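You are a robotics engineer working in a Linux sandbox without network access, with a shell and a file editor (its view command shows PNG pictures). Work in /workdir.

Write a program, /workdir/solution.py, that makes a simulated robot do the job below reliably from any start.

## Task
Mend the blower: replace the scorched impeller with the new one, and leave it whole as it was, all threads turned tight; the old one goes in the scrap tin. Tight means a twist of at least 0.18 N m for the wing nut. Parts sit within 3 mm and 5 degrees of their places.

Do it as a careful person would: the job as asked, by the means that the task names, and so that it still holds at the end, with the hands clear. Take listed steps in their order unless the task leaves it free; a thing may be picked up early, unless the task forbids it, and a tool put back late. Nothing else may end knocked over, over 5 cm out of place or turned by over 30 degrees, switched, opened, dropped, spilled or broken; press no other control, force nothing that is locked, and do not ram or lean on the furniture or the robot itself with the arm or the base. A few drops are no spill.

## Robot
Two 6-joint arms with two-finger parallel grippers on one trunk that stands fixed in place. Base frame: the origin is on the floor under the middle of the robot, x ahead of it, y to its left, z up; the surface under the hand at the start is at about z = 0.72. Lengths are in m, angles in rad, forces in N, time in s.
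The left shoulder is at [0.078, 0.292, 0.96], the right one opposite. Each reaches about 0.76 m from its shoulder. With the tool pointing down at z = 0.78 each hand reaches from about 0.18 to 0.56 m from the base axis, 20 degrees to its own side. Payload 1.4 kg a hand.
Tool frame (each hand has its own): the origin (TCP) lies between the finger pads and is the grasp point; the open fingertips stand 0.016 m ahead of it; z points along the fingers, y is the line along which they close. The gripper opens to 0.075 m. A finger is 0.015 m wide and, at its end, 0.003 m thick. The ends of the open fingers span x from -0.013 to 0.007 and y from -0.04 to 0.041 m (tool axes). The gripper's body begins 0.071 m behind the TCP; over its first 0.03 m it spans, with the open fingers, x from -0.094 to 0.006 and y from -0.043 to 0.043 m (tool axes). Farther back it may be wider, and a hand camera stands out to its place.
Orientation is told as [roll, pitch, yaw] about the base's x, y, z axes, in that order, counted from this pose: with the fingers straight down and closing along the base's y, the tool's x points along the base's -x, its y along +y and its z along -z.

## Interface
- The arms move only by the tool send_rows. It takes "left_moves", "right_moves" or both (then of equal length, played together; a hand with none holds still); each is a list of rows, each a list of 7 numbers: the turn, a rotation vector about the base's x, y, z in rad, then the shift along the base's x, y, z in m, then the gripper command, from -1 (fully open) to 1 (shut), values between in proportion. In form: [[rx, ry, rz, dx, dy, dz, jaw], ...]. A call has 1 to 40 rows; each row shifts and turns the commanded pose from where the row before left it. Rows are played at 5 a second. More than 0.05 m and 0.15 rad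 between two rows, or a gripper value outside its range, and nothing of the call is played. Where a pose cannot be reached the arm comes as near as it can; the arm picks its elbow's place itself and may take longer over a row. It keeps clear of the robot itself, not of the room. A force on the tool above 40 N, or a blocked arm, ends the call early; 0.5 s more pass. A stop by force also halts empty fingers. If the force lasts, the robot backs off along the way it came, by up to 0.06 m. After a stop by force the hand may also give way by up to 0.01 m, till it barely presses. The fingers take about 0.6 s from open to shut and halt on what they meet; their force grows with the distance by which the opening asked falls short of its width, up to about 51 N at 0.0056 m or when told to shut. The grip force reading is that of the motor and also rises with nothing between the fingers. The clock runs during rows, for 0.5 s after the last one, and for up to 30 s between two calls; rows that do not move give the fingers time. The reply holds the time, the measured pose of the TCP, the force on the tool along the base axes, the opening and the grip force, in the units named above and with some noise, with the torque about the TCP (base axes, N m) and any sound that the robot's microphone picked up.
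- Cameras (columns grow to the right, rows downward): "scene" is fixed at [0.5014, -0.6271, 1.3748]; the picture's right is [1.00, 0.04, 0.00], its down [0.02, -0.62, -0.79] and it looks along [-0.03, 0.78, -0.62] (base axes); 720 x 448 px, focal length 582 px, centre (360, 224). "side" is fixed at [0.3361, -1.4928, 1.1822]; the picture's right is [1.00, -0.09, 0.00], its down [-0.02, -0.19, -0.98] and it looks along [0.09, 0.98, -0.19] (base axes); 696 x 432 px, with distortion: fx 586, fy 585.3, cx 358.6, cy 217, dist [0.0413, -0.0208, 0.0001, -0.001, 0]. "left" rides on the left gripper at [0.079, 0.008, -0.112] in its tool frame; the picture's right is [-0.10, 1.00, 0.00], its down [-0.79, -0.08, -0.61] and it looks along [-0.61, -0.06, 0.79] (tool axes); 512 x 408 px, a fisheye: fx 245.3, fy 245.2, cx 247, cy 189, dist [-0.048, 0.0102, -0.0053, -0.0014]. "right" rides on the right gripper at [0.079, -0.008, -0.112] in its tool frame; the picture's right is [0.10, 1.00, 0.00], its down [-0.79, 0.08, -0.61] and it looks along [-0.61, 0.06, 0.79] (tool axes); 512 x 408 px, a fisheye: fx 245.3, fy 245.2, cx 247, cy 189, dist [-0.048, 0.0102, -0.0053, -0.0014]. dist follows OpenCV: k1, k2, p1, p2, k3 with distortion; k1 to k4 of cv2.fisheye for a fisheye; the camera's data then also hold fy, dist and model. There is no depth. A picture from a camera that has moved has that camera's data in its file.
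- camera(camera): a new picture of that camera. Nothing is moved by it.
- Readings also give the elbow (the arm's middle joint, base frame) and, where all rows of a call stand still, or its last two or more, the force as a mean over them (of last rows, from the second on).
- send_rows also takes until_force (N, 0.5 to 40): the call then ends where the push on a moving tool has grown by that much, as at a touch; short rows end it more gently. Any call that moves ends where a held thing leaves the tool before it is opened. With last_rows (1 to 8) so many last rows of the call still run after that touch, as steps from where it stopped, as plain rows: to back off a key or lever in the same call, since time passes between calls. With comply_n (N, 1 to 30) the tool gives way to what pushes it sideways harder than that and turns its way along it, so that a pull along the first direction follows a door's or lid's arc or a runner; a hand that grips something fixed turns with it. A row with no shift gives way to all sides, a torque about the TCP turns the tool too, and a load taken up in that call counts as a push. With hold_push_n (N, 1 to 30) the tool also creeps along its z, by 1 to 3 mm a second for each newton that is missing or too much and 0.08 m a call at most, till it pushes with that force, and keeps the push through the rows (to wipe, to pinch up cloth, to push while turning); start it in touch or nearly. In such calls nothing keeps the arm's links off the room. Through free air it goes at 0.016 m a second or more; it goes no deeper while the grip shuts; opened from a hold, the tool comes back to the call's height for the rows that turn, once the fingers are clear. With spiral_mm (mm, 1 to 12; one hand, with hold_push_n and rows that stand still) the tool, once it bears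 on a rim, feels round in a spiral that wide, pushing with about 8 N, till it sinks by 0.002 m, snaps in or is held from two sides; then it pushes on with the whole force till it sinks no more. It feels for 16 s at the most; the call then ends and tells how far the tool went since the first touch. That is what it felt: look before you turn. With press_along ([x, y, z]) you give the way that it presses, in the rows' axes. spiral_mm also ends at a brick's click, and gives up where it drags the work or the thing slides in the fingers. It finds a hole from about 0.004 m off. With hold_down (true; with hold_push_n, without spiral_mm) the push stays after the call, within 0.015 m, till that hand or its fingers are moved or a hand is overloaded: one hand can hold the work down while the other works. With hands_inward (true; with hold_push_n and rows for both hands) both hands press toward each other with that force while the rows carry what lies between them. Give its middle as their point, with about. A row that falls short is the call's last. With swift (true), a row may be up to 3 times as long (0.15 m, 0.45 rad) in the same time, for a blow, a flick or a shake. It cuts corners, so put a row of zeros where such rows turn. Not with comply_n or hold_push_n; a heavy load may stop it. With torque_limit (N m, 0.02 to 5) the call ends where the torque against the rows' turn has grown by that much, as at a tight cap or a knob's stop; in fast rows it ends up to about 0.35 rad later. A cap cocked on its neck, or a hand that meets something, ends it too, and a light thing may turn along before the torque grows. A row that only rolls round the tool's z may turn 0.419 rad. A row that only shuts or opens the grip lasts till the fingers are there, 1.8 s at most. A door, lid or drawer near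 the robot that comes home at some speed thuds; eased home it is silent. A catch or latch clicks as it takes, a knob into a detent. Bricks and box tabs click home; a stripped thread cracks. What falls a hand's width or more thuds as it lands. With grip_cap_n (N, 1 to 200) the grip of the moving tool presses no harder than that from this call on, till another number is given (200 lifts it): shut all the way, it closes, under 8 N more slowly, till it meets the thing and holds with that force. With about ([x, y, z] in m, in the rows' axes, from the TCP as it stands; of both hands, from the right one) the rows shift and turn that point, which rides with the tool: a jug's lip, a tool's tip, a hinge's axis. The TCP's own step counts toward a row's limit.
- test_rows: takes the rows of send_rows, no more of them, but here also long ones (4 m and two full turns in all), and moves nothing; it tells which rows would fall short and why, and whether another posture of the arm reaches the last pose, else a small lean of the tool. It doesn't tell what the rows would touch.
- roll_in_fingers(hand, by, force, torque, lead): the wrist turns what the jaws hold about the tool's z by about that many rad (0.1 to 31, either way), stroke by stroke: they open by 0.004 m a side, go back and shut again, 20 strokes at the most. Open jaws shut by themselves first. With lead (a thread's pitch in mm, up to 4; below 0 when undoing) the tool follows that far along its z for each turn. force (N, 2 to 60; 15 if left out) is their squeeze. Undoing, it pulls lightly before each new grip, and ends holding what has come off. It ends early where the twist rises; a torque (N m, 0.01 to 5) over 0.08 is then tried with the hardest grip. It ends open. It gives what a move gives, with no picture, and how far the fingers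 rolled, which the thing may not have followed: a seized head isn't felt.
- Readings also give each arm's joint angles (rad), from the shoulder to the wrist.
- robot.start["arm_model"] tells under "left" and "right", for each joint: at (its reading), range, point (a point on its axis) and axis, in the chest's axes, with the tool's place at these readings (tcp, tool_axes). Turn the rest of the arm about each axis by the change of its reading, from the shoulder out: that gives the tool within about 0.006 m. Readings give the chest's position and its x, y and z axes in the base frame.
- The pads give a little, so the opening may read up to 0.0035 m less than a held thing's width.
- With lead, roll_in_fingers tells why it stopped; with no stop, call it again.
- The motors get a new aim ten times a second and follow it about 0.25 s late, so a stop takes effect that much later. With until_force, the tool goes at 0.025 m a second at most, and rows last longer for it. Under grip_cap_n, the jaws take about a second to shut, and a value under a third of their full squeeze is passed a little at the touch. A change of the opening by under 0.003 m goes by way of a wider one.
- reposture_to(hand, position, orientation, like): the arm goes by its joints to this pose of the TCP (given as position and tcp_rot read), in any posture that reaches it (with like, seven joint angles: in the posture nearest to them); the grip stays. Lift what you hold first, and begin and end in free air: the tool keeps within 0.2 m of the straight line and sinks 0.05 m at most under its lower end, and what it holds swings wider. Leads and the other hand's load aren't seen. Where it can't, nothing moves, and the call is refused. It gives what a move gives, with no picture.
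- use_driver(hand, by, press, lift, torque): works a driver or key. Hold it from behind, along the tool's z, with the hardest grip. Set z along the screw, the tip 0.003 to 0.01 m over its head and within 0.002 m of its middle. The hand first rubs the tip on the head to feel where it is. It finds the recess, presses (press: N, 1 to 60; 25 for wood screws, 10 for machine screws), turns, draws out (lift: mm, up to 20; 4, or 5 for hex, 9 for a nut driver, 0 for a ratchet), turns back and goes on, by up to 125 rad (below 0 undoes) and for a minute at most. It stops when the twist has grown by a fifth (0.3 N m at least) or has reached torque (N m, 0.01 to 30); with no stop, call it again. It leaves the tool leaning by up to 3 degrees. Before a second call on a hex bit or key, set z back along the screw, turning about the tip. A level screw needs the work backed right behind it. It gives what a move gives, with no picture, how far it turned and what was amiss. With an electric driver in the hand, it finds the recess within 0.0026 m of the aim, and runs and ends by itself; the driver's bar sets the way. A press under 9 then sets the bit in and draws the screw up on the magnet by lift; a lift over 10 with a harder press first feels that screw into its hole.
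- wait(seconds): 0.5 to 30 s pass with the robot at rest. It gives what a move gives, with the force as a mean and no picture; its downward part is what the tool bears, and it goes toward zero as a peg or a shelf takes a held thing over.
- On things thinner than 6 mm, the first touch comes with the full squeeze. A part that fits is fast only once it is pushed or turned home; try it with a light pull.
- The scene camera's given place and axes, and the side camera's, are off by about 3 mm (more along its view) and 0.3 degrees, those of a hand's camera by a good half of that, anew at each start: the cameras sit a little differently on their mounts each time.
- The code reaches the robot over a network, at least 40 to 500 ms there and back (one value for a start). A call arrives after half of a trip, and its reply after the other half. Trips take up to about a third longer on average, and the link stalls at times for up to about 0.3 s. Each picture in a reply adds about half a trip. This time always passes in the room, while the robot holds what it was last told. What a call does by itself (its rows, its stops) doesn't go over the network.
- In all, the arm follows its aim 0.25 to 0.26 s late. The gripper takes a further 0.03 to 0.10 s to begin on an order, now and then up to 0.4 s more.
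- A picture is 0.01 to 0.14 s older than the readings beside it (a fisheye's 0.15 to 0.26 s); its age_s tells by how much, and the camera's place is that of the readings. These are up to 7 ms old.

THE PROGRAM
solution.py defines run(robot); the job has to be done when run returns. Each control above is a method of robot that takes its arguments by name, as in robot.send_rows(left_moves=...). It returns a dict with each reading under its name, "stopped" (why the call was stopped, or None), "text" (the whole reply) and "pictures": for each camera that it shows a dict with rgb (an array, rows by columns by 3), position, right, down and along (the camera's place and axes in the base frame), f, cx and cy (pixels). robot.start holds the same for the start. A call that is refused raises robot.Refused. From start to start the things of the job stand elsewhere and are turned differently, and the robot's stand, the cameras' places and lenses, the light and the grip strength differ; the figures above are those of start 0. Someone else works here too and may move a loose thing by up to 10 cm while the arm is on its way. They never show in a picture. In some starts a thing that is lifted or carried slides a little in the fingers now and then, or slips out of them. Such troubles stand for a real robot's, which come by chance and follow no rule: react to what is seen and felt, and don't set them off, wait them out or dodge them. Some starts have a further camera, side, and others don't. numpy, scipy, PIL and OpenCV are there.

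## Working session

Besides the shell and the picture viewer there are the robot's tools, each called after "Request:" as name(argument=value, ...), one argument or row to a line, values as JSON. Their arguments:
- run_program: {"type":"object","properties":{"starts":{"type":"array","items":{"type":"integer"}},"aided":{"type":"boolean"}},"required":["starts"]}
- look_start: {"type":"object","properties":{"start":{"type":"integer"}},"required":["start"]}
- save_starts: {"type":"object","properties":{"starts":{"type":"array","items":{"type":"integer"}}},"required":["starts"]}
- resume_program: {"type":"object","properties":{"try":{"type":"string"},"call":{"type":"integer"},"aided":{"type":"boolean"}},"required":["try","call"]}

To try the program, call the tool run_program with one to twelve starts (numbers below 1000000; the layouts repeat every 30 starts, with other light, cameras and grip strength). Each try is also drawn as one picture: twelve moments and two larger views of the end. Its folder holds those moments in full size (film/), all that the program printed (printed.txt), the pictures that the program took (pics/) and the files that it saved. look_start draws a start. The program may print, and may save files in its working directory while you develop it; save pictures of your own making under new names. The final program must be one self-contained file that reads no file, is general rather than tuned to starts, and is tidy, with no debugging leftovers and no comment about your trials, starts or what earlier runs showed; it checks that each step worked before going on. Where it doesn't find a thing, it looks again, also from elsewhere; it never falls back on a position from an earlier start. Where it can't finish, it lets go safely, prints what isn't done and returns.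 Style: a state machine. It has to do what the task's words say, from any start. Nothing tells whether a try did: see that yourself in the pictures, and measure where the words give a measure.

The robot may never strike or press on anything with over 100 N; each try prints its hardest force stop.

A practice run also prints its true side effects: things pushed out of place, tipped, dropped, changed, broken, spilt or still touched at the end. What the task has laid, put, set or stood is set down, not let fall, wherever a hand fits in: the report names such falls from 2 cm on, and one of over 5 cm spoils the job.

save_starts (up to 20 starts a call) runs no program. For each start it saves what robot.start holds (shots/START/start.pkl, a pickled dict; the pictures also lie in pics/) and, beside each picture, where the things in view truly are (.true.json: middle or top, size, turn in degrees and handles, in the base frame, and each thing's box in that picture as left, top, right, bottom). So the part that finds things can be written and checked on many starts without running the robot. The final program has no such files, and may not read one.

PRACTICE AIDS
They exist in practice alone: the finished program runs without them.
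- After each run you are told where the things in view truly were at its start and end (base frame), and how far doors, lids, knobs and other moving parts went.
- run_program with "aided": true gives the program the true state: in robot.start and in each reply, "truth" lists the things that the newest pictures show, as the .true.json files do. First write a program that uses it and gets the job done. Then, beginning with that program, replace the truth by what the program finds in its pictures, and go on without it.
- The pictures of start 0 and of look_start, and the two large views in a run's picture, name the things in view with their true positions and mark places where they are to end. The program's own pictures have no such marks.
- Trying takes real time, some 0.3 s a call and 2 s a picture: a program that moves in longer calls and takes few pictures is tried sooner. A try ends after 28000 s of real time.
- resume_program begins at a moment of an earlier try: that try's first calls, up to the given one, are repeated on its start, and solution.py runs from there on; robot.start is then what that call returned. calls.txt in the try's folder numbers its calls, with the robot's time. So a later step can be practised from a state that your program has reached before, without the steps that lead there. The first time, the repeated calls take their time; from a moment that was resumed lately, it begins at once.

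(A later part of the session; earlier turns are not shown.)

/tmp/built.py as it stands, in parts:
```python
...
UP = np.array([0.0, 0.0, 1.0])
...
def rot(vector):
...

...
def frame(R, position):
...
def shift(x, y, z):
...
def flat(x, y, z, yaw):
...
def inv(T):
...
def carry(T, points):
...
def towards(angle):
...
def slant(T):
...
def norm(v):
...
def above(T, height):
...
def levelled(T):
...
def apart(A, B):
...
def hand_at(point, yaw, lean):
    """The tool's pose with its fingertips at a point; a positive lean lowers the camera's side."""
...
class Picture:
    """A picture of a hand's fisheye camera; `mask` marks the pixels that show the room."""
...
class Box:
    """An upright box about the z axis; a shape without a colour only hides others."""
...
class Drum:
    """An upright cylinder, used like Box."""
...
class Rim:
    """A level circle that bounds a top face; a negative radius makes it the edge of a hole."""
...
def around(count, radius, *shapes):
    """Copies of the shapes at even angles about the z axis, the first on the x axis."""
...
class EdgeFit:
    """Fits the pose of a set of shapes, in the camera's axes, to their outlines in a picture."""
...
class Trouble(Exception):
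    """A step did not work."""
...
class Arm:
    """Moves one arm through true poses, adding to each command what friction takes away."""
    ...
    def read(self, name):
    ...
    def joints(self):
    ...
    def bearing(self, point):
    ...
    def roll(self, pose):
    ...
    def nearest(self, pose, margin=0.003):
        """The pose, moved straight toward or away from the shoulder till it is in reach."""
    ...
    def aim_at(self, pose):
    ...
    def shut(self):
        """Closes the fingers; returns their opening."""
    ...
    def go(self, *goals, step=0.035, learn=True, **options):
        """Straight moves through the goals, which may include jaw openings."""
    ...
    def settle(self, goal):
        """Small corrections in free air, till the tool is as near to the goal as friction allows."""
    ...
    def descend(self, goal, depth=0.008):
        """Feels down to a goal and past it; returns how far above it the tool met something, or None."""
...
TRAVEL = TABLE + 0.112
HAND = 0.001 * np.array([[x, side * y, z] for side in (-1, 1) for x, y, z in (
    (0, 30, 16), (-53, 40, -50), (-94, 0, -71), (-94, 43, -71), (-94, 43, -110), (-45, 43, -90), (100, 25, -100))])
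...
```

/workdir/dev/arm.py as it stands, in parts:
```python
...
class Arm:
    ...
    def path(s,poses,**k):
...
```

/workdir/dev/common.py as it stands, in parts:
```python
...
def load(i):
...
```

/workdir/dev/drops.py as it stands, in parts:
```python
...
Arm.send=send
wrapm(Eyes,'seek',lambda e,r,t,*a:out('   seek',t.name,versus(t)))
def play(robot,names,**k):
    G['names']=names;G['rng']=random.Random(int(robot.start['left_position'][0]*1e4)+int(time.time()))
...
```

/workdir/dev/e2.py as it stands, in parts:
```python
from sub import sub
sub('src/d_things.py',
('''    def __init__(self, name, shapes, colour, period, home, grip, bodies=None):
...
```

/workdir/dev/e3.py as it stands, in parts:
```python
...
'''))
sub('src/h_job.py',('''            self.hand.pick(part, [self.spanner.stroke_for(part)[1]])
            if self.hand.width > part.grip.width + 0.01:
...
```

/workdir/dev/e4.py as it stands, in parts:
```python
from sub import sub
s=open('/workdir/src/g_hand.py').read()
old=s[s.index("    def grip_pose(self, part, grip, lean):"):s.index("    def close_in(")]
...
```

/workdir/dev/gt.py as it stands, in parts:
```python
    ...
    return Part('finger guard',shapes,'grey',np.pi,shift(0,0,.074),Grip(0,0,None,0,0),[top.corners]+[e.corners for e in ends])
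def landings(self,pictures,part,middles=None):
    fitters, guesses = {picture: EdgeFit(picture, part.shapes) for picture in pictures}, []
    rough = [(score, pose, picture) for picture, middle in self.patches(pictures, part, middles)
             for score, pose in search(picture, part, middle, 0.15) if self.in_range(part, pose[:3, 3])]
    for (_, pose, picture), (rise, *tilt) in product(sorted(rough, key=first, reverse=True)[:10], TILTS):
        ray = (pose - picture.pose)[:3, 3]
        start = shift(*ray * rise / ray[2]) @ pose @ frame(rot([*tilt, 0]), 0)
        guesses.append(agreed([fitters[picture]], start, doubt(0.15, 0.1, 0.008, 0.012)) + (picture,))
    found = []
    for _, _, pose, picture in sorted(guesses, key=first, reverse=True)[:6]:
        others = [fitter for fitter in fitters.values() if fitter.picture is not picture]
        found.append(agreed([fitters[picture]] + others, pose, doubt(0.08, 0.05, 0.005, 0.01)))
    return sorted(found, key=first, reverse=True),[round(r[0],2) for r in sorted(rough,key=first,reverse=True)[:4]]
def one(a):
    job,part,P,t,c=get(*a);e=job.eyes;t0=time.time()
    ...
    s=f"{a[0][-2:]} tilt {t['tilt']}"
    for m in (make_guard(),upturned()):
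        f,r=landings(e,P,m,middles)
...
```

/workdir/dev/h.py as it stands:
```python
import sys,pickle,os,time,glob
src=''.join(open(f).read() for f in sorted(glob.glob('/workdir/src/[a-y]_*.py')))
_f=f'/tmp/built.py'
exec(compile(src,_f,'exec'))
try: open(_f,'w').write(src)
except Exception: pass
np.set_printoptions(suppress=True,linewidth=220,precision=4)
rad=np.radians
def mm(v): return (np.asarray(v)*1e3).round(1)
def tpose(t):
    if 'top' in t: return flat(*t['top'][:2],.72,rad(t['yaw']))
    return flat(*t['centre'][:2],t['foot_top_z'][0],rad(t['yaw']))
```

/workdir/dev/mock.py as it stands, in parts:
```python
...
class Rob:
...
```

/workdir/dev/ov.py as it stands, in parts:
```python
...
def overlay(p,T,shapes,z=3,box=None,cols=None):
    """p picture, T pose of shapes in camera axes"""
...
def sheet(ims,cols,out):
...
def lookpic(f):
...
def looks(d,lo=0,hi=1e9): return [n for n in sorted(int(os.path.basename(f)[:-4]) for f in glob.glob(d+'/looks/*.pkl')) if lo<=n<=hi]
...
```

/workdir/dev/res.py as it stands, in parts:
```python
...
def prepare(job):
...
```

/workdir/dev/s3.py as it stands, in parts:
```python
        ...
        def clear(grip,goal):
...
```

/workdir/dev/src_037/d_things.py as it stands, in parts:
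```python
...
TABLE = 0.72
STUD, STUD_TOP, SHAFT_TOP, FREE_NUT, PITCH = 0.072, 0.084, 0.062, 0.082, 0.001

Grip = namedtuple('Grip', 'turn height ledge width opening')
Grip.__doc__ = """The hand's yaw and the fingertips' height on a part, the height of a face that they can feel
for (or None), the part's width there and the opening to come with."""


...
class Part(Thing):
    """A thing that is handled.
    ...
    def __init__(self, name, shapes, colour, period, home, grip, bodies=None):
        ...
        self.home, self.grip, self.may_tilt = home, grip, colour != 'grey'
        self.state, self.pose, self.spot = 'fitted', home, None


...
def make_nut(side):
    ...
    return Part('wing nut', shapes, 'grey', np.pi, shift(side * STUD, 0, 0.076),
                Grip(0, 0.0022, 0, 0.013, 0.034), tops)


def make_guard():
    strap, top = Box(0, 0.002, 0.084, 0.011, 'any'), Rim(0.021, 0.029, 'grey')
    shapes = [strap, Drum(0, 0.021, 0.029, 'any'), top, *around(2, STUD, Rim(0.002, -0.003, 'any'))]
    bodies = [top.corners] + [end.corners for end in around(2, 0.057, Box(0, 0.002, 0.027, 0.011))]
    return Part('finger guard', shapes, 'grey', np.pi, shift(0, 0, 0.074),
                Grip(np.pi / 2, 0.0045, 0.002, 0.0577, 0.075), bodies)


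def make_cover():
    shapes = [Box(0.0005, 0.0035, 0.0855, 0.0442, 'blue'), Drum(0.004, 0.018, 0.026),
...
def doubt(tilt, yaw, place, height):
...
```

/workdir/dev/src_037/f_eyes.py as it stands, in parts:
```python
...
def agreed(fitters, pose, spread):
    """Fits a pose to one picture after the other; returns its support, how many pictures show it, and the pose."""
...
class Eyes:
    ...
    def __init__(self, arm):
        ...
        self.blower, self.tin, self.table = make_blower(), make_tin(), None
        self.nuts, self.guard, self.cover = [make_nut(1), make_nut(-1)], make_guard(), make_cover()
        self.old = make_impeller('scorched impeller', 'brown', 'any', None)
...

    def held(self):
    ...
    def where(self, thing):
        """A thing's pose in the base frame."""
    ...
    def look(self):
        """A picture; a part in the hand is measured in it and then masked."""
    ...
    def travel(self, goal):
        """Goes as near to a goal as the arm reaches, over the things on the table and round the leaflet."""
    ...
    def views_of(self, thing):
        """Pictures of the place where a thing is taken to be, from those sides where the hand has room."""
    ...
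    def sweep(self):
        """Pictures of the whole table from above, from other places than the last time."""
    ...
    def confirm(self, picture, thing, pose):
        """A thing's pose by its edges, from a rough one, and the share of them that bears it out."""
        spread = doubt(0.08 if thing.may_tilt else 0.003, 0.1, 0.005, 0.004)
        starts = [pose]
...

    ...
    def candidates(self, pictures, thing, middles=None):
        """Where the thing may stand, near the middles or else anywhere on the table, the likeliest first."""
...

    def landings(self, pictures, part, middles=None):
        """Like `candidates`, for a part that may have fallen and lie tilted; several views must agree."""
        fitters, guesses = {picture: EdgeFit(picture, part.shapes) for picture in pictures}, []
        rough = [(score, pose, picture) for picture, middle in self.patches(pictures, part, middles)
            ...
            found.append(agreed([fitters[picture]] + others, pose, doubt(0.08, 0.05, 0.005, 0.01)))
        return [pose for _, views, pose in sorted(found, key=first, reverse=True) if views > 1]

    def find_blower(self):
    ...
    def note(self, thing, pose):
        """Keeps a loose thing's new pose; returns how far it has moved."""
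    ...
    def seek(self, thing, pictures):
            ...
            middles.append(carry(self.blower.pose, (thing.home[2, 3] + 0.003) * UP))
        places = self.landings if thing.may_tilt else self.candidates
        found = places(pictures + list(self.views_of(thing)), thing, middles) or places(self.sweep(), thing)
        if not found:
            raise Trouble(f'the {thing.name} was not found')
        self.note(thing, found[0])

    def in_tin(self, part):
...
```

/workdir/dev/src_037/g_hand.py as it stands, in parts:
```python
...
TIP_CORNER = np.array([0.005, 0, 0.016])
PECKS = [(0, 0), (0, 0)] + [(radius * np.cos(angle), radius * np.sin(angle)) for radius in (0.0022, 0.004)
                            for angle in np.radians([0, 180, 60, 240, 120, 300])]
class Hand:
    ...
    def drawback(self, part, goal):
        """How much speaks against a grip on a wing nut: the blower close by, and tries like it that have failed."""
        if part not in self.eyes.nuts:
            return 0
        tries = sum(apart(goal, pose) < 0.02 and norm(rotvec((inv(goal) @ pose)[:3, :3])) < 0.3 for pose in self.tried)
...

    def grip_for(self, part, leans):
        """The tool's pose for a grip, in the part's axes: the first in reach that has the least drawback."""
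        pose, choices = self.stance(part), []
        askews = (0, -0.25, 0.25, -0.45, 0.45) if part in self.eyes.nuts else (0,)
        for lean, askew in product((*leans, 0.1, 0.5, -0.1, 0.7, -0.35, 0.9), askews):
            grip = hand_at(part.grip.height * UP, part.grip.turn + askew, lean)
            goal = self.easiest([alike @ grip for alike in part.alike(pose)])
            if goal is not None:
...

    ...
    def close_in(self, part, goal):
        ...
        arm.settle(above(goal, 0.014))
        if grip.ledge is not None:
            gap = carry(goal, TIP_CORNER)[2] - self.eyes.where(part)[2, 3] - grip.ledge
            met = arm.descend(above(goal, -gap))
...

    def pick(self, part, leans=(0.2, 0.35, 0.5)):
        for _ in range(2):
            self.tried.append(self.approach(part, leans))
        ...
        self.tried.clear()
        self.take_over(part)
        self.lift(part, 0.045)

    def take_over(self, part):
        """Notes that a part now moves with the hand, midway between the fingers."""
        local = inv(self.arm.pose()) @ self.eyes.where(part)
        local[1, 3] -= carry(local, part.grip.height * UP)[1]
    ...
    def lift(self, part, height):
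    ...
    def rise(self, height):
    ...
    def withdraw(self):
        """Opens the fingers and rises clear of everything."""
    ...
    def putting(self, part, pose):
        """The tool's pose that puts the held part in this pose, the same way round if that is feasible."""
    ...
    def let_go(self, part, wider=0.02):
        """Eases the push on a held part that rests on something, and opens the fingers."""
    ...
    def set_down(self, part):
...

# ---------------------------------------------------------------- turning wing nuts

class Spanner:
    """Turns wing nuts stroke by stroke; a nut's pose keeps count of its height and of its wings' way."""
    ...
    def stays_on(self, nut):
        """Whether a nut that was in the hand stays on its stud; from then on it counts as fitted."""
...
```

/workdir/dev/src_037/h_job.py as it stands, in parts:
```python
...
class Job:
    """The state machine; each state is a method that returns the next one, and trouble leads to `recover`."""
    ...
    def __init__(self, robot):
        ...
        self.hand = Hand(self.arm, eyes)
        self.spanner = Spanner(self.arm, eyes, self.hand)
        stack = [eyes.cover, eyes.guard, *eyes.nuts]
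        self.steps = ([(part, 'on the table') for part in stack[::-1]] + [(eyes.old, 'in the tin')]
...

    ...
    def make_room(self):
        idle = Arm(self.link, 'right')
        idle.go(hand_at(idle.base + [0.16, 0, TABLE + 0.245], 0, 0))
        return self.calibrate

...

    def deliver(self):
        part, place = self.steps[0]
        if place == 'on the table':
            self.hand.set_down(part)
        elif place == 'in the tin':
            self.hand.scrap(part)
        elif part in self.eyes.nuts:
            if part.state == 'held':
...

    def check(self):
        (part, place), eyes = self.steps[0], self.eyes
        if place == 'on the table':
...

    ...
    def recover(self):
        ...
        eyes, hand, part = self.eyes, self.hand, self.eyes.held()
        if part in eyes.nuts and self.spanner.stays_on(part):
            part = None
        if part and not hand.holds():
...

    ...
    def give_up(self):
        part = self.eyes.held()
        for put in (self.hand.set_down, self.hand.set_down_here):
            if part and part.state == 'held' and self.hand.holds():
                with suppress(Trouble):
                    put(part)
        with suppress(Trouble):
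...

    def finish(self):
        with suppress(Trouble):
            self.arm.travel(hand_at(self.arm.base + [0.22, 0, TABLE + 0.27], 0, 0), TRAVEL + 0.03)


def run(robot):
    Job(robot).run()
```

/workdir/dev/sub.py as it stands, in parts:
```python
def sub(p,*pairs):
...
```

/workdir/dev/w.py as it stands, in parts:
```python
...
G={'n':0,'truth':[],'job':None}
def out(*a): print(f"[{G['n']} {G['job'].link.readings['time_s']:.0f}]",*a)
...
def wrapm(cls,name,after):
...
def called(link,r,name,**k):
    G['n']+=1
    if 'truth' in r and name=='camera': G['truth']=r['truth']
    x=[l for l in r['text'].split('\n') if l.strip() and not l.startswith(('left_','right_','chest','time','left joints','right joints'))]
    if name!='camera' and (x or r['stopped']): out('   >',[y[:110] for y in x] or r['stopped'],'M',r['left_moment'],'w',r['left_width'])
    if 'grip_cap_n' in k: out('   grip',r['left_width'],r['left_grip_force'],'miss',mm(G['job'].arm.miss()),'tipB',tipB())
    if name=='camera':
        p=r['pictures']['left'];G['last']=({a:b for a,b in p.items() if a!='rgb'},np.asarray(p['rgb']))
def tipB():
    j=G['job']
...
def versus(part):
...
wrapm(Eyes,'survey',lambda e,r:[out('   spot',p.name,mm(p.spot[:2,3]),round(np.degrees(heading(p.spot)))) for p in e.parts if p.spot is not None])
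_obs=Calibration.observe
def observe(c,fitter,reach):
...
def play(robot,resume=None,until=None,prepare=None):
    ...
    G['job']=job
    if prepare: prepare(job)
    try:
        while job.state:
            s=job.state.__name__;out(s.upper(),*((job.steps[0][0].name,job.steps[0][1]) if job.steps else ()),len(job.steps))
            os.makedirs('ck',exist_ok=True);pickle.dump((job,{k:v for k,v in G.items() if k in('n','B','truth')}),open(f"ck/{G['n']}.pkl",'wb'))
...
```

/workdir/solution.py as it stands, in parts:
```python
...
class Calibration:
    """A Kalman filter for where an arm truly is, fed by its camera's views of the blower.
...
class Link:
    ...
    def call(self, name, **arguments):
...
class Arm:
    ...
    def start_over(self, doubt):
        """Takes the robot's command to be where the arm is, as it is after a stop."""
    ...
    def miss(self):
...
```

```bash
cd /workdir/dev; python - <<'E'
from sub import sub
sub('src/d_things.py',
('''Grip = namedtuple('Grip', 'turn height ledge width opening')
Grip.__doc__ = """The hand's yaw and the fingertips' height on a part, the height of a face that they can feel
for (or None), the part's width there and the opening to come with."""
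''','''Grip = namedtuple('Grip', 'turn height ledge width opening askews offset', defaults=[(0,), 0])
Grip.__doc__ = """The hand's yaw and the fingertips' height on a part, the height of a face that they can feel
for (or None), the part's width there, the opening to come with, what may be added to the yaw, and how far
along the part the fingers go."""
'''),
("self.state, self.pose, self.spot = 'fitted', home, None\n","""self.state, self.pose, self.spot, self.upturned = 'fitted', home, None, False


class Guard(Part):
    \"\"\"The finger guard; on its back it looks different, and is gripped by an end of its strap.\"\"\"

    HEIGHT = 0.021

    def __init__(self, upturned=False):
        super().__init__('finger guard', [Box(0, self.HEIGHT, 0.084, 0.029)], 'grey', np.pi, shift(0, 0, 0.074), None)
        self.lay(upturned)

    def lay(self, upturned):
        self.upturned, strap = upturned, self.HEIGHT if upturned else 0.002
        top = Rim(self.HEIGHT, 0.029, 'light' if upturned else 'grey')
        ends = around(2, 0.057, Box(strap - 0.002, strap, 0.027, 0.011, 'any'))
        if upturned:
            body = [*ends, Drum(0, self.HEIGHT - 0.0005, 0.029), Rim(self.HEIGHT, -0.027, 'light')]
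            self.grip = Grip(0, 0.011, None, 0.022, 0.042, (0, np.pi), 0.066)
        else:
            body = [Box(0, strap, 0.084, 0.011, 'any'), Drum(0, self.HEIGHT, 0.029, 'any')]
            self.grip = Grip(np.pi / 2, 0.0045, strap, 0.0577, 0.075)
        self.shapes = [*body, top, *around(2, STUD, Rim(strap, -0.003, 'any'))]
        self.bodies = [shape.corners for shape in (top, *ends)]
"""),
("Grip(0, 0.0022, 0, 0.013, 0.034), tops)","Grip(0, 0.0022, 0, 0.013, 0.034, (0, -0.25, 0.25, -0.45, 0.45)), tops)"),
('''def make_guard():
    strap, top = Box(0, 0.002, 0.084, 0.011, 'any'), Rim(0.021, 0.029, 'grey')
    shapes = [strap, Drum(0, 0.021, 0.029, 'any'), top, *around(2, STUD, Rim(0.002, -0.003, 'any'))]
    bodies = [top.corners] + [end.corners for end in around(2, 0.057, Box(0, 0.002, 0.027, 0.011))]
    return Part('finger guard', shapes, 'grey', np.pi, shift(0, 0, 0.074),
                Grip(np.pi / 2, 0.0045, 0.002, 0.0577, 0.075), bodies)


''',''))
sub('src/f_eyes.py',
("make_guard(), make_cover()","Guard(), make_cover()"),
("spread = doubt(0.08 if thing.may_tilt else 0.003, 0.1, 0.005, 0.004)","spread = doubt(0.08 if thing.may_tilt else 0.03 if slant(pose) > 0.06 else 0.003, 0.1, 0.005, 0.004)"),
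('''    def landings(self, pictures, part, middles=None):
        """Like `candidates`, for a part that may have fallen and lie tilted; several views must agree."""
''','''    def landing(self, pictures, part, middles):
        """The best supported (support, pose) of a part that may lie tilted; several views must agree."""
'''),
('''        return [pose for _, views, pose in sorted(found, key=first, reverse=True) if views > 1]
''','''        found = [(support, pose) for support, views, pose in found if views > 1 and pose[2, 3] > TABLE - 0.012]
        return max(found, key=first, default=(0, None))

    def locate(self, pictures, thing, middles=None):
        """A loose thing's likeliest pose, or None; of the guard it also notes which side is up."""
        if thing is self.tin or thing in self.nuts:
            return next(iter(self.candidates(pictures, thing, middles)), None)
        if thing is not self.guard:
            return self.landing(pictures, thing, middles)[1]
        upright, upturned = (self.landing(pictures, Guard(side), middles) for side in (False, True))
        thing.lay(upturned[0] > 1.35 * upright[0])
        pose = (upturned if thing.upturned else upright)[1]
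        return pose if pose is None or slant(pose) > 0.06 else levelled(pose)
'''),
('''        places = self.landings if thing.may_tilt else self.candidates
        found = places(pictures + list(self.views_of(thing)), thing, middles) or places(self.sweep(), thing)
        if not found:
            raise Trouble(f'the {thing.name} was not found')
        self.note(thing, found[0])
''','''        pose = self.locate(pictures + list(self.views_of(thing)), thing, middles)
        pose = self.locate(self.sweep(), thing) if pose is None else pose
        if pose is None:
            raise Trouble(f'the {thing.name} was not found')
        self.note(thing, pose)
'''))
sub('src/g_hand.py',
('''        """How much speaks against a grip on a wing nut: the blower close by, and tries like it that have failed."""
        if part not in self.eyes.nuts:
''','''        """How much speaks against one of several grips: the blower close by, and tries like it that have failed."""
        if len(part.grip.askews) == 1:
'''),
('''        askews = (0, -0.25, 0.25, -0.45, 0.45) if part in self.eyes.nuts else (0,)
        for lean, askew in product((*leans, 0.1, 0.5, -0.1, 0.7, -0.35, 0.9), askews):
            grip = hand_at(part.grip.height * UP, part.grip.turn + askew, lean)
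''','''        for lean, askew in product((*leans, 0.1, 0.5, -0.1, 0.7, -0.35, 0.9), part.grip.askews):
            grip = hand_at([part.grip.offset, 0, part.grip.height], part.grip.turn + askew, lean)
'''),
("        if grip.ledge is not None:\n","        if grip.ledge is not None and self.eyes.where(part)[2, 3] < TRAVEL:\n"),
('''    def pick(self, part, leans=(0.2, 0.35, 0.5)):
        for _ in range(2):''','''    def grasp(self, part, leans=LEANS):
        for _ in range(2):'''),
('''        self.take_over(part)
        self.lift(part, 0.045)
''','''        self.take_over(part)

    def pick(self, part, leans=LEANS):
        self.grasp(part, leans)
        self.lift(part, 0.045)
'''),
("PECKS = [","LEANS = (0.2, 0.35, 0.5)\nPECKS = ["),
('''# ---------------------------------------------------------------- turning wing nuts
''','''# ---------------------------------------------------------------- turning the guard over

class Helper:
    """The right arm; it keeps out of the way, but rolls the guard over in the air if that has landed on its back."""

    MEETING, SLOPE = np.array([0.33, 0.14, TABLE + 0.22]), 0.3

    def __init__(self, link, eyes, hand):
        self.arm, self.eyes, self.hand = Arm(link, 'right'), eyes, hand
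        self.bearing = self.arm.bearing(self.MEETING)
        self.rest = hand_at(self.arm.base + [0.16, 0, TABLE + 0.245], 0, 0)
        self.ready = hand_at(self.arm.base + 0.28 * towards(self.bearing) + (TABLE + 0.24) * UP, self.bearing, 0.4)
        slope = frame(rot(UP * self.bearing) @ rot([0, self.SLOPE, 0]), self.MEETING)
        self.guard_pose = slope @ flat(0, 0, -Guard.HEIGHT / 2, np.pi / 2)

    def pinch(self, back, roll):
        """The tool's pose, nearly level, with the fingertips this far short of the middle of the guard's drum."""
        return hand_at(self.MEETING, self.bearing, np.pi / 2 - self.SLOPE) @ flat(0, 0, -back, roll)

    def holds(self):
        return abs(self.arm.read('width') - Guard.HEIGHT) < 0.004

    def receive(self, guard):
        """Takes the guard by its drum from the left hand, which holds it by its strap."""
        self.eyes.travel(self.hand.putting(guard, self.guard_pose))
        for _ in range(2):
            self.eyes.look()
            self.hand.arm.go(self.hand.putting(guard, self.guard_pose), step=0.01)
        self.arm.go(0.075, self.ready, self.pinch(0.08, -np.pi / 2))
        self.arm.go(self.pinch(0, -np.pi / 2), step=0.01)
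        self.arm.settle(self.pinch(0, -np.pi / 2))
        self.arm.shut()
        if not self.holds():
            raise Trouble(f'the right hand\\'s grip on the {guard.name} missed')
        self.hand.let_go(guard)
        self.hand.rise(0.04)

    def hand_back(self, guard):
        """Rolls the guard half a turn, with the left hand aside, and lets that hand take it."""
        aside = self.MEETING + 0.1 * towards(self.bearing) + 0.045 * UP
        self.eyes.travel(hand_at(aside, self.hand.arm.bearing(aside), 0.35))
        self.arm.go(self.pinch(0, np.pi / 2))
        guard.lay(False)
        guard.pose = self.guard_pose
        self.eyes.travel(above(guard.pose @ self.hand.grip_for(guard, LEANS), 0.06))
        guard.pose = agreed([EdgeFit(self.eyes.look(), guard.shapes)], guard.pose, doubt(0.06, 0.1, 0.012, 0.012))[2]
        self.hand.grasp(guard)
        self.retire()

    def retire(self):
        """Lets go, draws back and goes to rest."""
        here = self.arm.pose()
        if here[2, 2] > -0.7:
            self.arm.go(0.075, self.arm.nearest(here @ shift(0, 0, -0.08)), step=0.012)
            self.arm.go(self.ready)
        if apart(here, self.rest) > 0.01 or abs(here - self.rest).max() > 0.1:
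            self.arm.go(self.rest)

    def put_down(self):
        """Lowers the guard on whatever is below it."""
        self.arm.descend(above(self.arm.pose(), TABLE - self.MEETING[2]))
        self.arm.follow([self.arm.pose(), Guard.HEIGHT + 0.012])
        self.arm.go(self.arm.pose() @ shift(0, 0, -0.05), step=0.01)
        self.arm.go(above(self.arm.pose(), 0.1))


# ---------------------------------------------------------------- turning wing nuts
'''))
sub('src/h_job.py',
("        self.spanner = Spanner(self.arm, eyes, self.hand)\n","        self.spanner, self.helper = Spanner(self.arm, eyes, self.hand), Helper(self.link, eyes, self.hand)\n"),
('''        idle = Arm(self.link, 'right')
        idle.go(hand_at(idle.base + [0.16, 0, TABLE + 0.245], 0, 0))
''','''        self.helper.retire()
'''),
('''    def deliver(self):
        part, place = self.steps[0]
        if place == 'on the table':
''','''    def deliver(self):
        part, place = self.steps[0]
        if part.upturned:
            self.helper.receive(part)
            return self.turn_over
        if place == 'on the table':
'''),
('''    def check(self):
''','''    def turn_over(self):
        part, place = self.steps[0]
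        self.helper.hand_back(part)
        self.hand.set_down(part)
        return self.check if place == 'on the table' else self.take

    def check(self):
'''),
('''        if part in eyes.nuts and self.spanner.stays_on(part):
''','''        if self.helper.holds() and not (part and hand.holds()):
            eyes.guard.state = 'loose'
            hand.withdraw()
            return self.turn_over
        self.helper.retire()
        if part in eyes.nuts and self.spanner.stays_on(part):
'''),
('''        part = self.eyes.held()
        for put in''','''        part = self.eyes.held()
        if part or not self.helper.holds():
            with suppress(Trouble):
                self.helper.retire()
        for put in'''),
('''TRAVEL + 0.03)
''','''TRAVEL + 0.03)
        with suppress(Trouble):
            if self.helper.holds():
                self.helper.put_down()
            self.helper.retire()
'''))
E
grep -l make_guard *.py; sed -i 's/make_guard()/Guard()/' ov.py gt.py; grep -n "landings" *.py ../src/* | cut -c1-80
cat > hm.py <<'E'
# kinematic dry run of the hand-over
from ov import *
from common import load
import mock
for i in (0,):
  for far in (0,np.pi):
   for lean in (.2,.5,-.1):
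    s,th=load(i);job=Job(mock.Rob(s));arm,eyes,hand,H=job.arm,job.eyes,job.hand,job.helper
    class T: 
        leaflet=None
        def hand_room(s,h): return np.zeros(len(h))
        def headroom(s,w): return np.ones(len(w))
    eyes.table=T();path=[];S={a:dict(q=a.joints(),w=.075) for a in (arm,H.arm)}
    def fake(a):
        a.joints=lambda:S[a]['q'];a.read=lambda n:S[a]['w']
        def follow(steps,learn=False,**o):
            for st in steps:
                if np.ndim(st):
                    q=a.aim_at(st);path.append((a.hand,q,abs(q-S[a]['q']).max(),st,H.arm.pose(),arm.pose()));S[a]['q']=q;a.goal=st
                else: S[a]['w']=st if st>0 else .021 if a is H.arm else .0577
        a.follow=follow;a.settle=lambda g:follow([g]);a.descend=lambda g,*x:a.go(above(g,.04))
    fake(arm);fake(H.arm);p=Picture(s['pictures']['left']);eyes.look=lambda:p;eyes.find=lambda t:0
    import h;h.agreed=lambda f,pose,sp:(0,0,pose)
    H.retire();g=eyes.guard;g.lay(True);g.state='loose';g.pose=flat(.4,.2,TABLE,far)
    arm.go(g.pose@hand_at([.066,0,.011],far,lean));hand.take_over(g);path.clear()
    try:
        H.receive(g);n=len(path);H.hand_back(g)
    except Trouble as e:
        import traceback;traceback.print_exc();continue
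    R=np.array([x[1] for x in path if x[0]=='right']);print(far,lean,len(path),'jump',max(x[2] for x in path).round(2),R.min(0).round(2),R.max(0).round(2),'gap',mm(min(np.linalg.norm(carry(x[4],HAND)[:,None]-carry(x[5],HAND),axis=2).min() for x in path)),'low',min(carry(x[4],HAND)[:,2].min() for x in path).round(3), 'roll',arm.roll(arm.pose()).round(2))
H.arm.go(H.ready,H.pinch(0,np.pi/2));H.put_down();H.retire();print(H.arm.pose())
E
python hm.py
```

```text
final_030.py
final_037.py
gt.py
ov.py
t10.py
t11.py
t16.py
t5.py
t7.py
fall.py:1:# offline test of seek on the landings of stress runs
final_030.py:1303:    def landings(self, pictures, part, middles=None):
final_030.py:1367:        places = self.landings if thing.may_tilt else self.can
final_037.py:1312:    def landings(self, pictures, part, middles=None):
final_037.py:1376:        places = self.landings if thing.may_tilt else self.can
gf.py:1:# guard landings of stress runs
gt.py:8:def landings(self,pictures,part,middles=None):
gt.py:27:        f,r=landings(e,P,m,middles)
0 0.2 170 jump 0.17 [ 0.   -0.33  2.02 -0.8   1.41 -1.53] [1.19 0.35 2.6  1.35 1.73 1.53] gap 31.5 low 0.878 roll 1.55
0 0.5 169 jump 0.17 [ 0.   -0.33  2.02 -0.8   1.41 -1.53] [1.19 0.35 2.6  1.35 1.73 1.53] gap 31.5 low 0.878 roll 1.55
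3.141592653589793 0.2 170 jump 0.17 [ 0.   -0.33  2.02 -0.8   1.41 -1.53] [1.19 0.35 2.6  1.35 1.73 1.53] gap 26.9 low 0.878 roll 1.55
3.141592653589793 0.5 170 jump 0.17 [ 0.   -0.33  2.02 -0.8   1.41 -1.53] [1.19 0.35 2.6  1.35 1.73 1.53] gap 26.9 low 0.878 roll 1.55
3.141592653589793 -0.1 171 jump 0.17 [ 0.   -0.33  2.02 -0.8   1.41 -1.53] [1.19 0.35 2.6  1.35 1.73 1.53] gap 26.9 low 0.878 roll 1.55Traceback (most recent call last):
  File "/workdir/dev/hm.py", line 27, in <module>
    H.receive(g);n=len(path);H.hand_back(g)
    ~~~~~~~~~^^^
  File "/tmp/built.py", line 1718, in receive
    self.eyes.travel(self.hand.putting(guard, self.guard_pose))
                     ~~~~~~~~~~~~~~~~~^^^^^^^^^^^^^^^^^^^^^^^^
  File "/tmp/built.py", line 1603, in putting
    raise Trouble(f'the place for the {part.name} is out of reach')
h.Trouble: the place for the finger guard is out of reach
Traceback (most recent call last):
  File "/workdir/dev/hm.py", line 31, in <module>
    H.arm.go(H.ready,H.pinch(0,np.pi/2));H.put_down();H.retire();print(H.arm.pose())
                                         ~~~~~~~~~~^^
  File "/tmp/built.py", line 1756, in put_down
    self.arm.go(self.arm.pose() @ shift(0, 0, -0.05), step=0.01)
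    ~~~~~~~~~~~^^^^^^^^^^^^^^^^^^^^^^^^^^^^^^^^^^^^^^^^^^^^^^^^^
  File "/tmp/built.py", line 885, in go
    self.follow(steps + [here], learn, **options)
    ~~~~~~~~~~~^^^^^^^^^^^^^^^^^^^^^^^^^^^^^^^^^^
  File "/workdir/dev/hm.py", line 19, in follow
    q=a.aim_at(st);path.append((a.hand,q,abs(q-S[a]['q']).max(),st,H.arm.pose(),arm.pose()));S[a]['q']=q;a.goal=st
  File "/tmp/built.py", line 808, in aim_at
    raise Trouble(f'a pose is out of the {self.hand} arm\'s reach')
h.Trouble: a pose is out of the right arm's reach
```

```bash
cd /workdir/dev; python - <<'E'
from sub import sub
sub('src/g_hand.py',
('''        """Lowers the guard on whatever is below it."""
        self.arm.descend(above(self.arm.pose(), TABLE - self.MEETING[2]))
        self.arm.follow([self.arm.pose(), Guard.HEIGHT + 0.012])
        self.arm.go(self.arm.pose() @ shift(0, 0, -0.05), step=0.01)
        self.arm.go(above(self.arm.pose(), 0.1))
''','''        """Lowers the guard on whatever lies before this arm, and slips the fingers off it."""
        arm, bearing = self.arm, self.bearing - 0.3
        goal = hand_at(arm.base + 0.34 * towards(bearing) + (TABLE + 0.02) * UP, bearing, 0.8) @ flat(0, 0, 0, np.pi / 2)
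        arm.go(above(goal, 0.2))
        arm.descend(goal)
        arm.go(Guard.HEIGHT + 0.012, arm.pose() @ shift(0, 0, -0.05), step=0.01)
        arm.go(above(goal, 0.2))
'''))
E
sed -i 's/a.go(above(g,.04))/a.go(above(g,0))/' hm.py; python hm.py 2>&1 | tail -5
cat > port.py <<'E'
# resumes an older checkpoint with today's classes: port.play(robot, run, ck, start, until)
import w
from w import *
class Shim:
    def __init__(s,robot,start): s.__dict__.update(robot=robot,start=start)
    def __getattr__(s,k): return getattr(s.robot,k)
def play(robot,run,ck,until=None,prepare=None):
    sys.stdout=open('out.txt','w',1)
    start=pickle.load(open(f"/workdir/shots/{run.split('start')[1]}/start.pkl",'rb'))
    old,g=pickle.load(open(f'/workdir/runs/{run}/ck/{ck}.pkl','rb'));G.update(g)
    job=Job(Shim(robot,start));job.link.readings=robot.start if 'left_position' in robot.start else old.link.readings
    for k in('calibration','friction','command','commanded','goal','way','jaw'): setattr(job.arm,k,getattr(old.arm,k))
    job.helper.arm.start_over(2);job.helper.arm.jaw=-1
    e,o=job.eyes,old.eyes;e.calibration=job.arm.calibration
    for a,b in zip(e.parts+[e.tin,e.blower],o.parts+[o.tin,o.blower]):
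        a.state,a.pose=b.state,b.pose
        if hasattr(b,'spot'): a.spot=b.spot
    e.table=o.table;e.table.blower=e.blower;job.hand.width=old.hand.width
    job.steps=job.steps[-len(old.steps):];job.prepared=True;job.failures=old.failures;job.state=getattr(job,old.state.__name__)
    G['job']=job
    if prepare: prepare(job)
    w.loop(job,until)
E
python - <<'E'
from sub import sub
sub('dev/w.py',("    if prepare: prepare(job)\n    try:","    if prepare: prepare(job)\n    loop(job,until)\ndef loop(job,until):\n    try:"),
("def tipB():","""def shot(job,tag):
    for c in('scene','right'):
        cv2.imwrite(f"{tag}_{G['n']}_{c}.png",np.asarray(job.link.call('camera',camera=c)['pictures'][c]['rgb'])[...,2::-1])
def tipB():"""),
("    if 'truth' in r and name=='camera':","    if 'truth' in r and name=='camera' and k['camera']=='left':"),
("    if 'grip_cap_n' in k: out(","    if 'right_moves' in k and 'grip_cap_n' in k: out('   right grip',r['right_width'],r['right_grip_force'],mm(G['job'].helper.arm.miss()),r['right_contact_force'],r['left_contact_force'])\n    elif 'grip_cap_n' in k: out("),
("    if name=='camera':\n        p=","    if name=='camera' and k['camera']=='left':\n        p="),
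("_obs=Calibration.observe","wrapm(Eyes,'seek',lambda e,r,t,*a:out('   seek',t.name,getattr(t,'upturned',0),versus(t)))\nwrapm(Eyes,'landing',lambda e,r,p,t,m:out('   landing',t.upturned,round(r[0]),len(p)))\nwrapm(Arm,'shut',lambda a,r:(a.hand=='right' or G['job'].helper.holds()) and shot(G['job'],'shut'))\n_obs=Calibration.observe"))
sub('dev/drops.py',("wrapm(Eyes,'seek',lambda e,r,t,*a:out('   seek',t.name,versus(t)))\n",""))
E
cat > pr.py <<'E'
# pr.py run ck 'until': dev stub that ports a checkpoint
import sys
run,ck,until=sys.argv[1:4]
open('/workdir/solution.py','w').write(f"""import sys
sys.path.insert(0,'/workdir/dev')
import port
def run(robot): port.play(robot,'{run}',{ck},lambda job:{until})
""")
E
python pr.py 028_start35 434 'len(job.steps)<8'; sed -n '434,436p' ../runs/028_start35/calls.txt
```

```text
3.141592653589793 -0.1 171 jump 0.17 [ 0.   -0.33  2.02 -0.8   1.41 -1.53] [1.19 0.35 2.6  1.35 1.73 1.53] gap 26.9 low 0.878 roll 1.55
[[-1.      0.      0.      0.2212]
 [ 0.      1.     -0.     -0.2999]
 [-0.     -0.     -1.      0.981 ]
 [ 0.      0.      0.      1.    ]]
434 623.0 s send_rows
435 624.2 s send_rows
436 625.6 s send_rows
```

Request:
save_starts(
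  starts=[30,35,36,37,39,41],
)

```text
shots/30: start.pkl, pics/000_scene.true.json, pics/000_right.true.json, pics/000_left.true.json, pics/000_side.true.json
shots/35: start.pkl, pics/000_scene.true.json, pics/000_right.true.json, pics/000_left.true.json, pics/000_side.true.json
shots/36: start.pkl, pics/000_scene.true.json, pics/000_right.true.json, pics/000_left.true.json, pics/000_side.true.json
shots/37: start.pkl, pics/000_scene.true.json, pics/000_right.true.json, pics/000_left.true.json, pics/000_side.true.json
shots/39: start.pkl, pics/000_scene.true.json, pics/000_right.true.json, pics/000_left.true.json, pics/000_side.true.json
shots/41: start.pkl, pics/000_scene.true.json, pics/000_right.true.json, pics/000_left.true.json, pics/000_side.true.json
```

Request:
resume_program(
  try="028_start35",
  call=434,
  aided=true,
)

```text
start 35: the program ran to its end; ended at 807 s after 104 calls; force stops 0; side effects: none; picture: runs/040_start35/film.png
truly, at the start (base frame, m): blower body middle [0.502, 0.207, 0.762], turned -19.0 degrees; blue fan cover middle [0.496, 0.189, 0.799], turned -19.0 degrees; finger guard middle [0.496, 0.189, 0.804], turned -19.0 degrees; impeller middle [0.323, 0.476, 0.747], turned -164.0 degrees; wing nut middle [0.427, 0.212, 0.805], turned -19.0 degrees; wing nut middle [0.564, 0.166, 0.805], turned -19.0 degrees; scorched impeller middle [0.496, 0.189, 0.787], turned -19.0 degrees; scrap tin top [0.728, 0.041, 0.724], turned -46.0 degrees; spares board middle [0.311, 0.43, 0.724], turned -45.0 degrees; leaflet middle [0.641, 0.445, 0.853], turned -35.0 degrees
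truly, at the end (base frame, m): blower body middle [0.502, 0.207, 0.762], turned -19.0 degrees; blue fan cover middle [0.496, 0.189, 0.799], turned -19.0 degrees; finger guard middle [0.275, 0.6, 0.73], turned -11.0 degrees; impeller middle [0.323, 0.476, 0.747], turned -164.0 degrees; wing nut middle [0.425, 0.039, 0.729], turned -39.0 degrees; wing nut middle [0.355, 0.071, 0.729], turned -47.0 degrees; scorched impeller middle [0.496, 0.189, 0.787], turned -19.0 degrees; scrap tin top [0.728, 0.041, 0.724], turned -46.0 degrees; spares board middle [0.311, 0.43, 0.724], turned -45.0 degrees; take-away box right front ear middle [0.23, 0.254, 0.611], turned to -0.0 degrees (shut 90.0, open 0.0); leaflet middle [0.641, 0.445, 0.853], turned -35.0 degrees
truly, parts that move: take-away box right front ear turns from 90 (shut) to 0 (open) degrees: -0 at the start, -0 to -0 on the way, -0 at the end
```

```bash
cd /workdir/runs/040_start35; cut -c1-190 out.txt; ls *.png; python - <<'E'
import cv2,glob,numpy as np
fs=sorted(glob.glob('shut_*'));ims=[cv2.imread(f) for f in fs]
ims=[cv2.resize(i,(int(i.shape[1]*400/i.shape[0]),400)) for i in ims]
if ims: cv2.imwrite('/tmp/o.png',np.vstack([np.hstack(ims[i:i+2]) for i in range(0,len(ims),2)]))
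E
```

```text
[434 623] RECOVER finger guard on the table 8
[436 626] LOOK_AGAIN finger guard on the table 8
[448 644]    landing False 262 6
[448 644]    landing True 774 6
[448 644]    seek finger guard True true [175.3  49.8   0. ] yaw 98 tilt 180 err [ 0.2 -0.7  0.5] -0deg slant 0.0
[448 644] TAKE finger guard on the table 8
[451 664]    find finger guard loose 3.2 true [175.3  49.8   0. ] yaw 98 tilt 180 err [-0.8  2.4  1.2] -1deg slant 0.0
[453 666]    find finger guard loose 0.6 true [175.3  49.8   0. ] yaw 98 tilt 180 err [-0.2  2.2  1.5] -1deg slant 0.0
[456 669]    find finger guard loose 0.6 true [175.3  49.8   0. ] yaw 98 tilt 180 err [-0.1  1.6  2. ] -1deg slant 0.0
[457 671]    grip 0.0218 41.5 miss [-0.2  0.5  0.7] tipB [167.5 116.9  13.3]
[459 673]    held finger guard grip pt [66.3 -0.3  3.7] ytilt 0.1 true [175.   50.7  44. ] yaw 98 tilt 180 err [-0.8  1.   2.2] -1deg slant 0.2
[459 673] DELIVER finger guard on the table 8
[461 677]    held finger guard grip pt [66.4 -0.5  4.2] ytilt 0.1 true [131.5 100.3 195. ] yaw 167 tilt 164 err [2.1 1.5 9.1] -0deg slant 17.0
[463 679]    held finger guard grip pt [66.4 -0.5  4.3] ytilt 0.2 true [132.5 100.6 197. ] yaw 167 tilt 164 err [1.3 1.2 9.5] -0deg slant 17.1
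[467 691]    right grip 0.0205 40.4 [ 0.3 -1.2 -5.4] [-1.2, -4.8, 0.1] [1.7, 0.8, -1.4]
[472 695] TURN_OVER finger guard on the table 8
[479 709]    find finger guard loose 140.1 true [155.5 104.3 173. ] yaw -8 tilt 22 err [ -45.3 -139.8   39.5] -8deg slant 0.0
Trouble: the finger guard is not where it was.
[481 712] RECOVER finger guard on the table 8
[483 715] TURN_OVER finger guard on the table 8
[490 725]    find finger guard loose 138.6 true [153.9 102.7 175. ] yaw -9 tilt 22 err [ -44.4 -136.6   37.6] -7deg slant 0.0
Trouble: the finger guard is not where it was.
[492 727] RECOVER finger guard on the table 8
[494 730] TURN_OVER finger guard on the table 8
[501 740]    find finger guard loose 19.4 true [154.9 103.  177. ] yaw -8 tilt 21 err [-1.4  5.9 20. ] 1deg slant 0.0
[503 747]    find finger guard loose 3.9 true [154.3 101.8 177. ] yaw -8 tilt 21 err [-3.8  4.6 18.1] -3deg slant 0.0
Trouble: the finger guard is not where it was.
[505 748] RECOVER finger guard on the table 8
[507 751] TURN_OVER finger guard on the table 8
[514 767]    find finger guard loose 11.9 true [154.3 101.8 179. ] yaw -8 tilt 21 err [ 1.6  9.2 10.9] -3deg slant 20.1
[516 768]    find finger guard loose 5.4 true [154.3 101.8 179. ] yaw -8 tilt 21 err [-0.7  4.3 19.4] -1deg slant 22.2
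[518 770]    find finger guard loose 2.0 true [154.3 101.8 180. ] yaw -8 tilt 21 err [-1.1  2.3 18.6] -0deg slant 22.2
[521 774]    find finger guard loose 1.1 true [154.3 101.8 180. ] yaw -8 tilt 21 err [-0.5  3.3 18.6] -0deg slant 22.3
[522 775]    grip 0.0575 40.5 miss [-0.6 -0.6 -0.4] tipB [153.8 103.2 202.4]
[530 797]    held finger guard grip pt [ 0.9  0.  16.1] ytilt 0.1 true [ 341.5 -316.    35. ] yaw -173 tilt 2 err [ 3.4 -0.2  2.3] 0deg slant 0.3
[534 803]    met 2.2 miss [-0.7  0.8  5.2] F [-2.1, -2.8, 4.4]
[537 807] CHECK finger guard on the table 8
[538 807]    find finger guard loose 1.1 true [ 342.8 -316.7    0. ] yaw -172 tilt 0 err [ 3.6 -0.3  0.9] -1deg slant 0.6
[538 807] STEP_DONE finger guard on the table 8
Done: the finger guard is on the table.
[538 807] TAKE fan cover on the table 7
[538 807] END cpu 21
film.png
shut_467_scene.png
shut_468_right.png
shut_522_scene.png
shut_523_right.png
```

View /tmp/o.png

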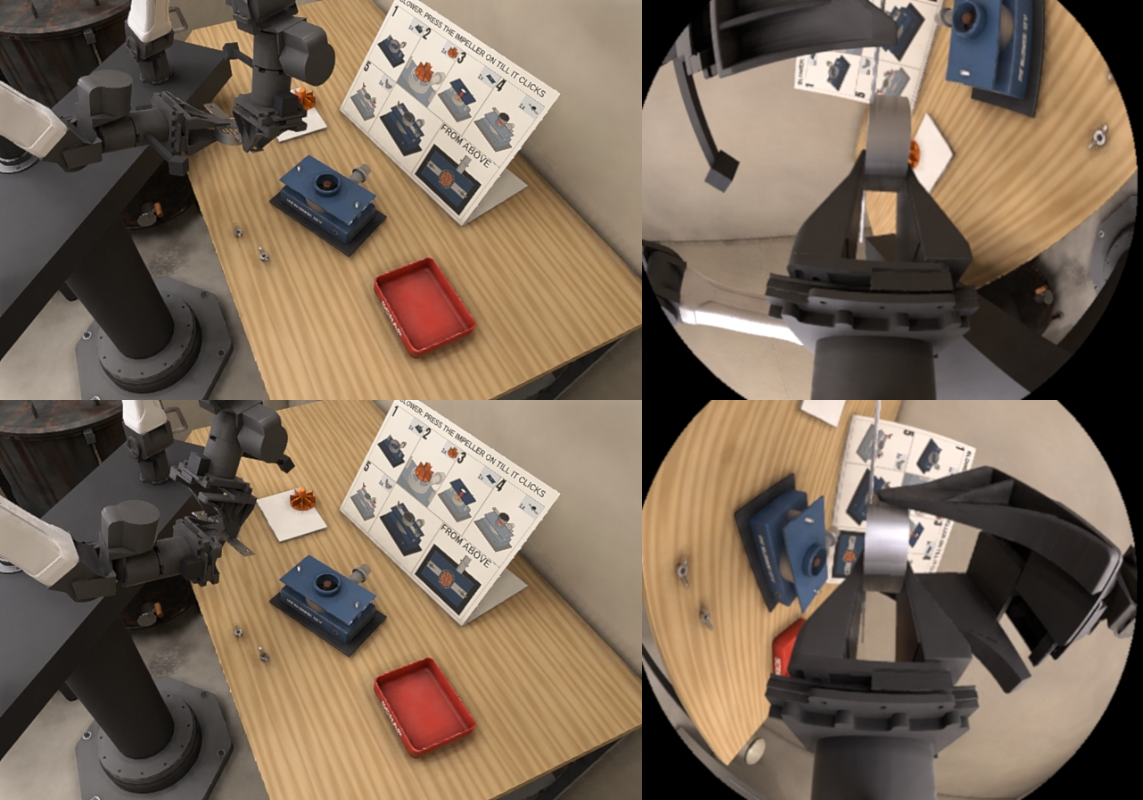

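```bash
cd /workdir/dev; cat > /tmp/a.py <<'E'
from ov import *
d='../runs/040_start35';ns=looks(d,472,524);print(ns);ims=[];g=Guard()
for n in [ns[0],ns[1],ns[-6],ns[-5],ns[-3],ns[-1]]:
    p,L=lookpic(f'{d}/looks/{n}.pkl');T=L['parts'][1][2]
    ims.append(overlay(p,inv(p.pose)@T,g.shapes,480,(100,10,300)))
sheet(ims,3,'/tmp/o.png')
E
cp /tmp/a.py a_.py; python a_.py
```

```text
[476, 479, 481, 487, 490, 492, 498, 501, 503, 505, 511, 514, 516, 518, 521]
```

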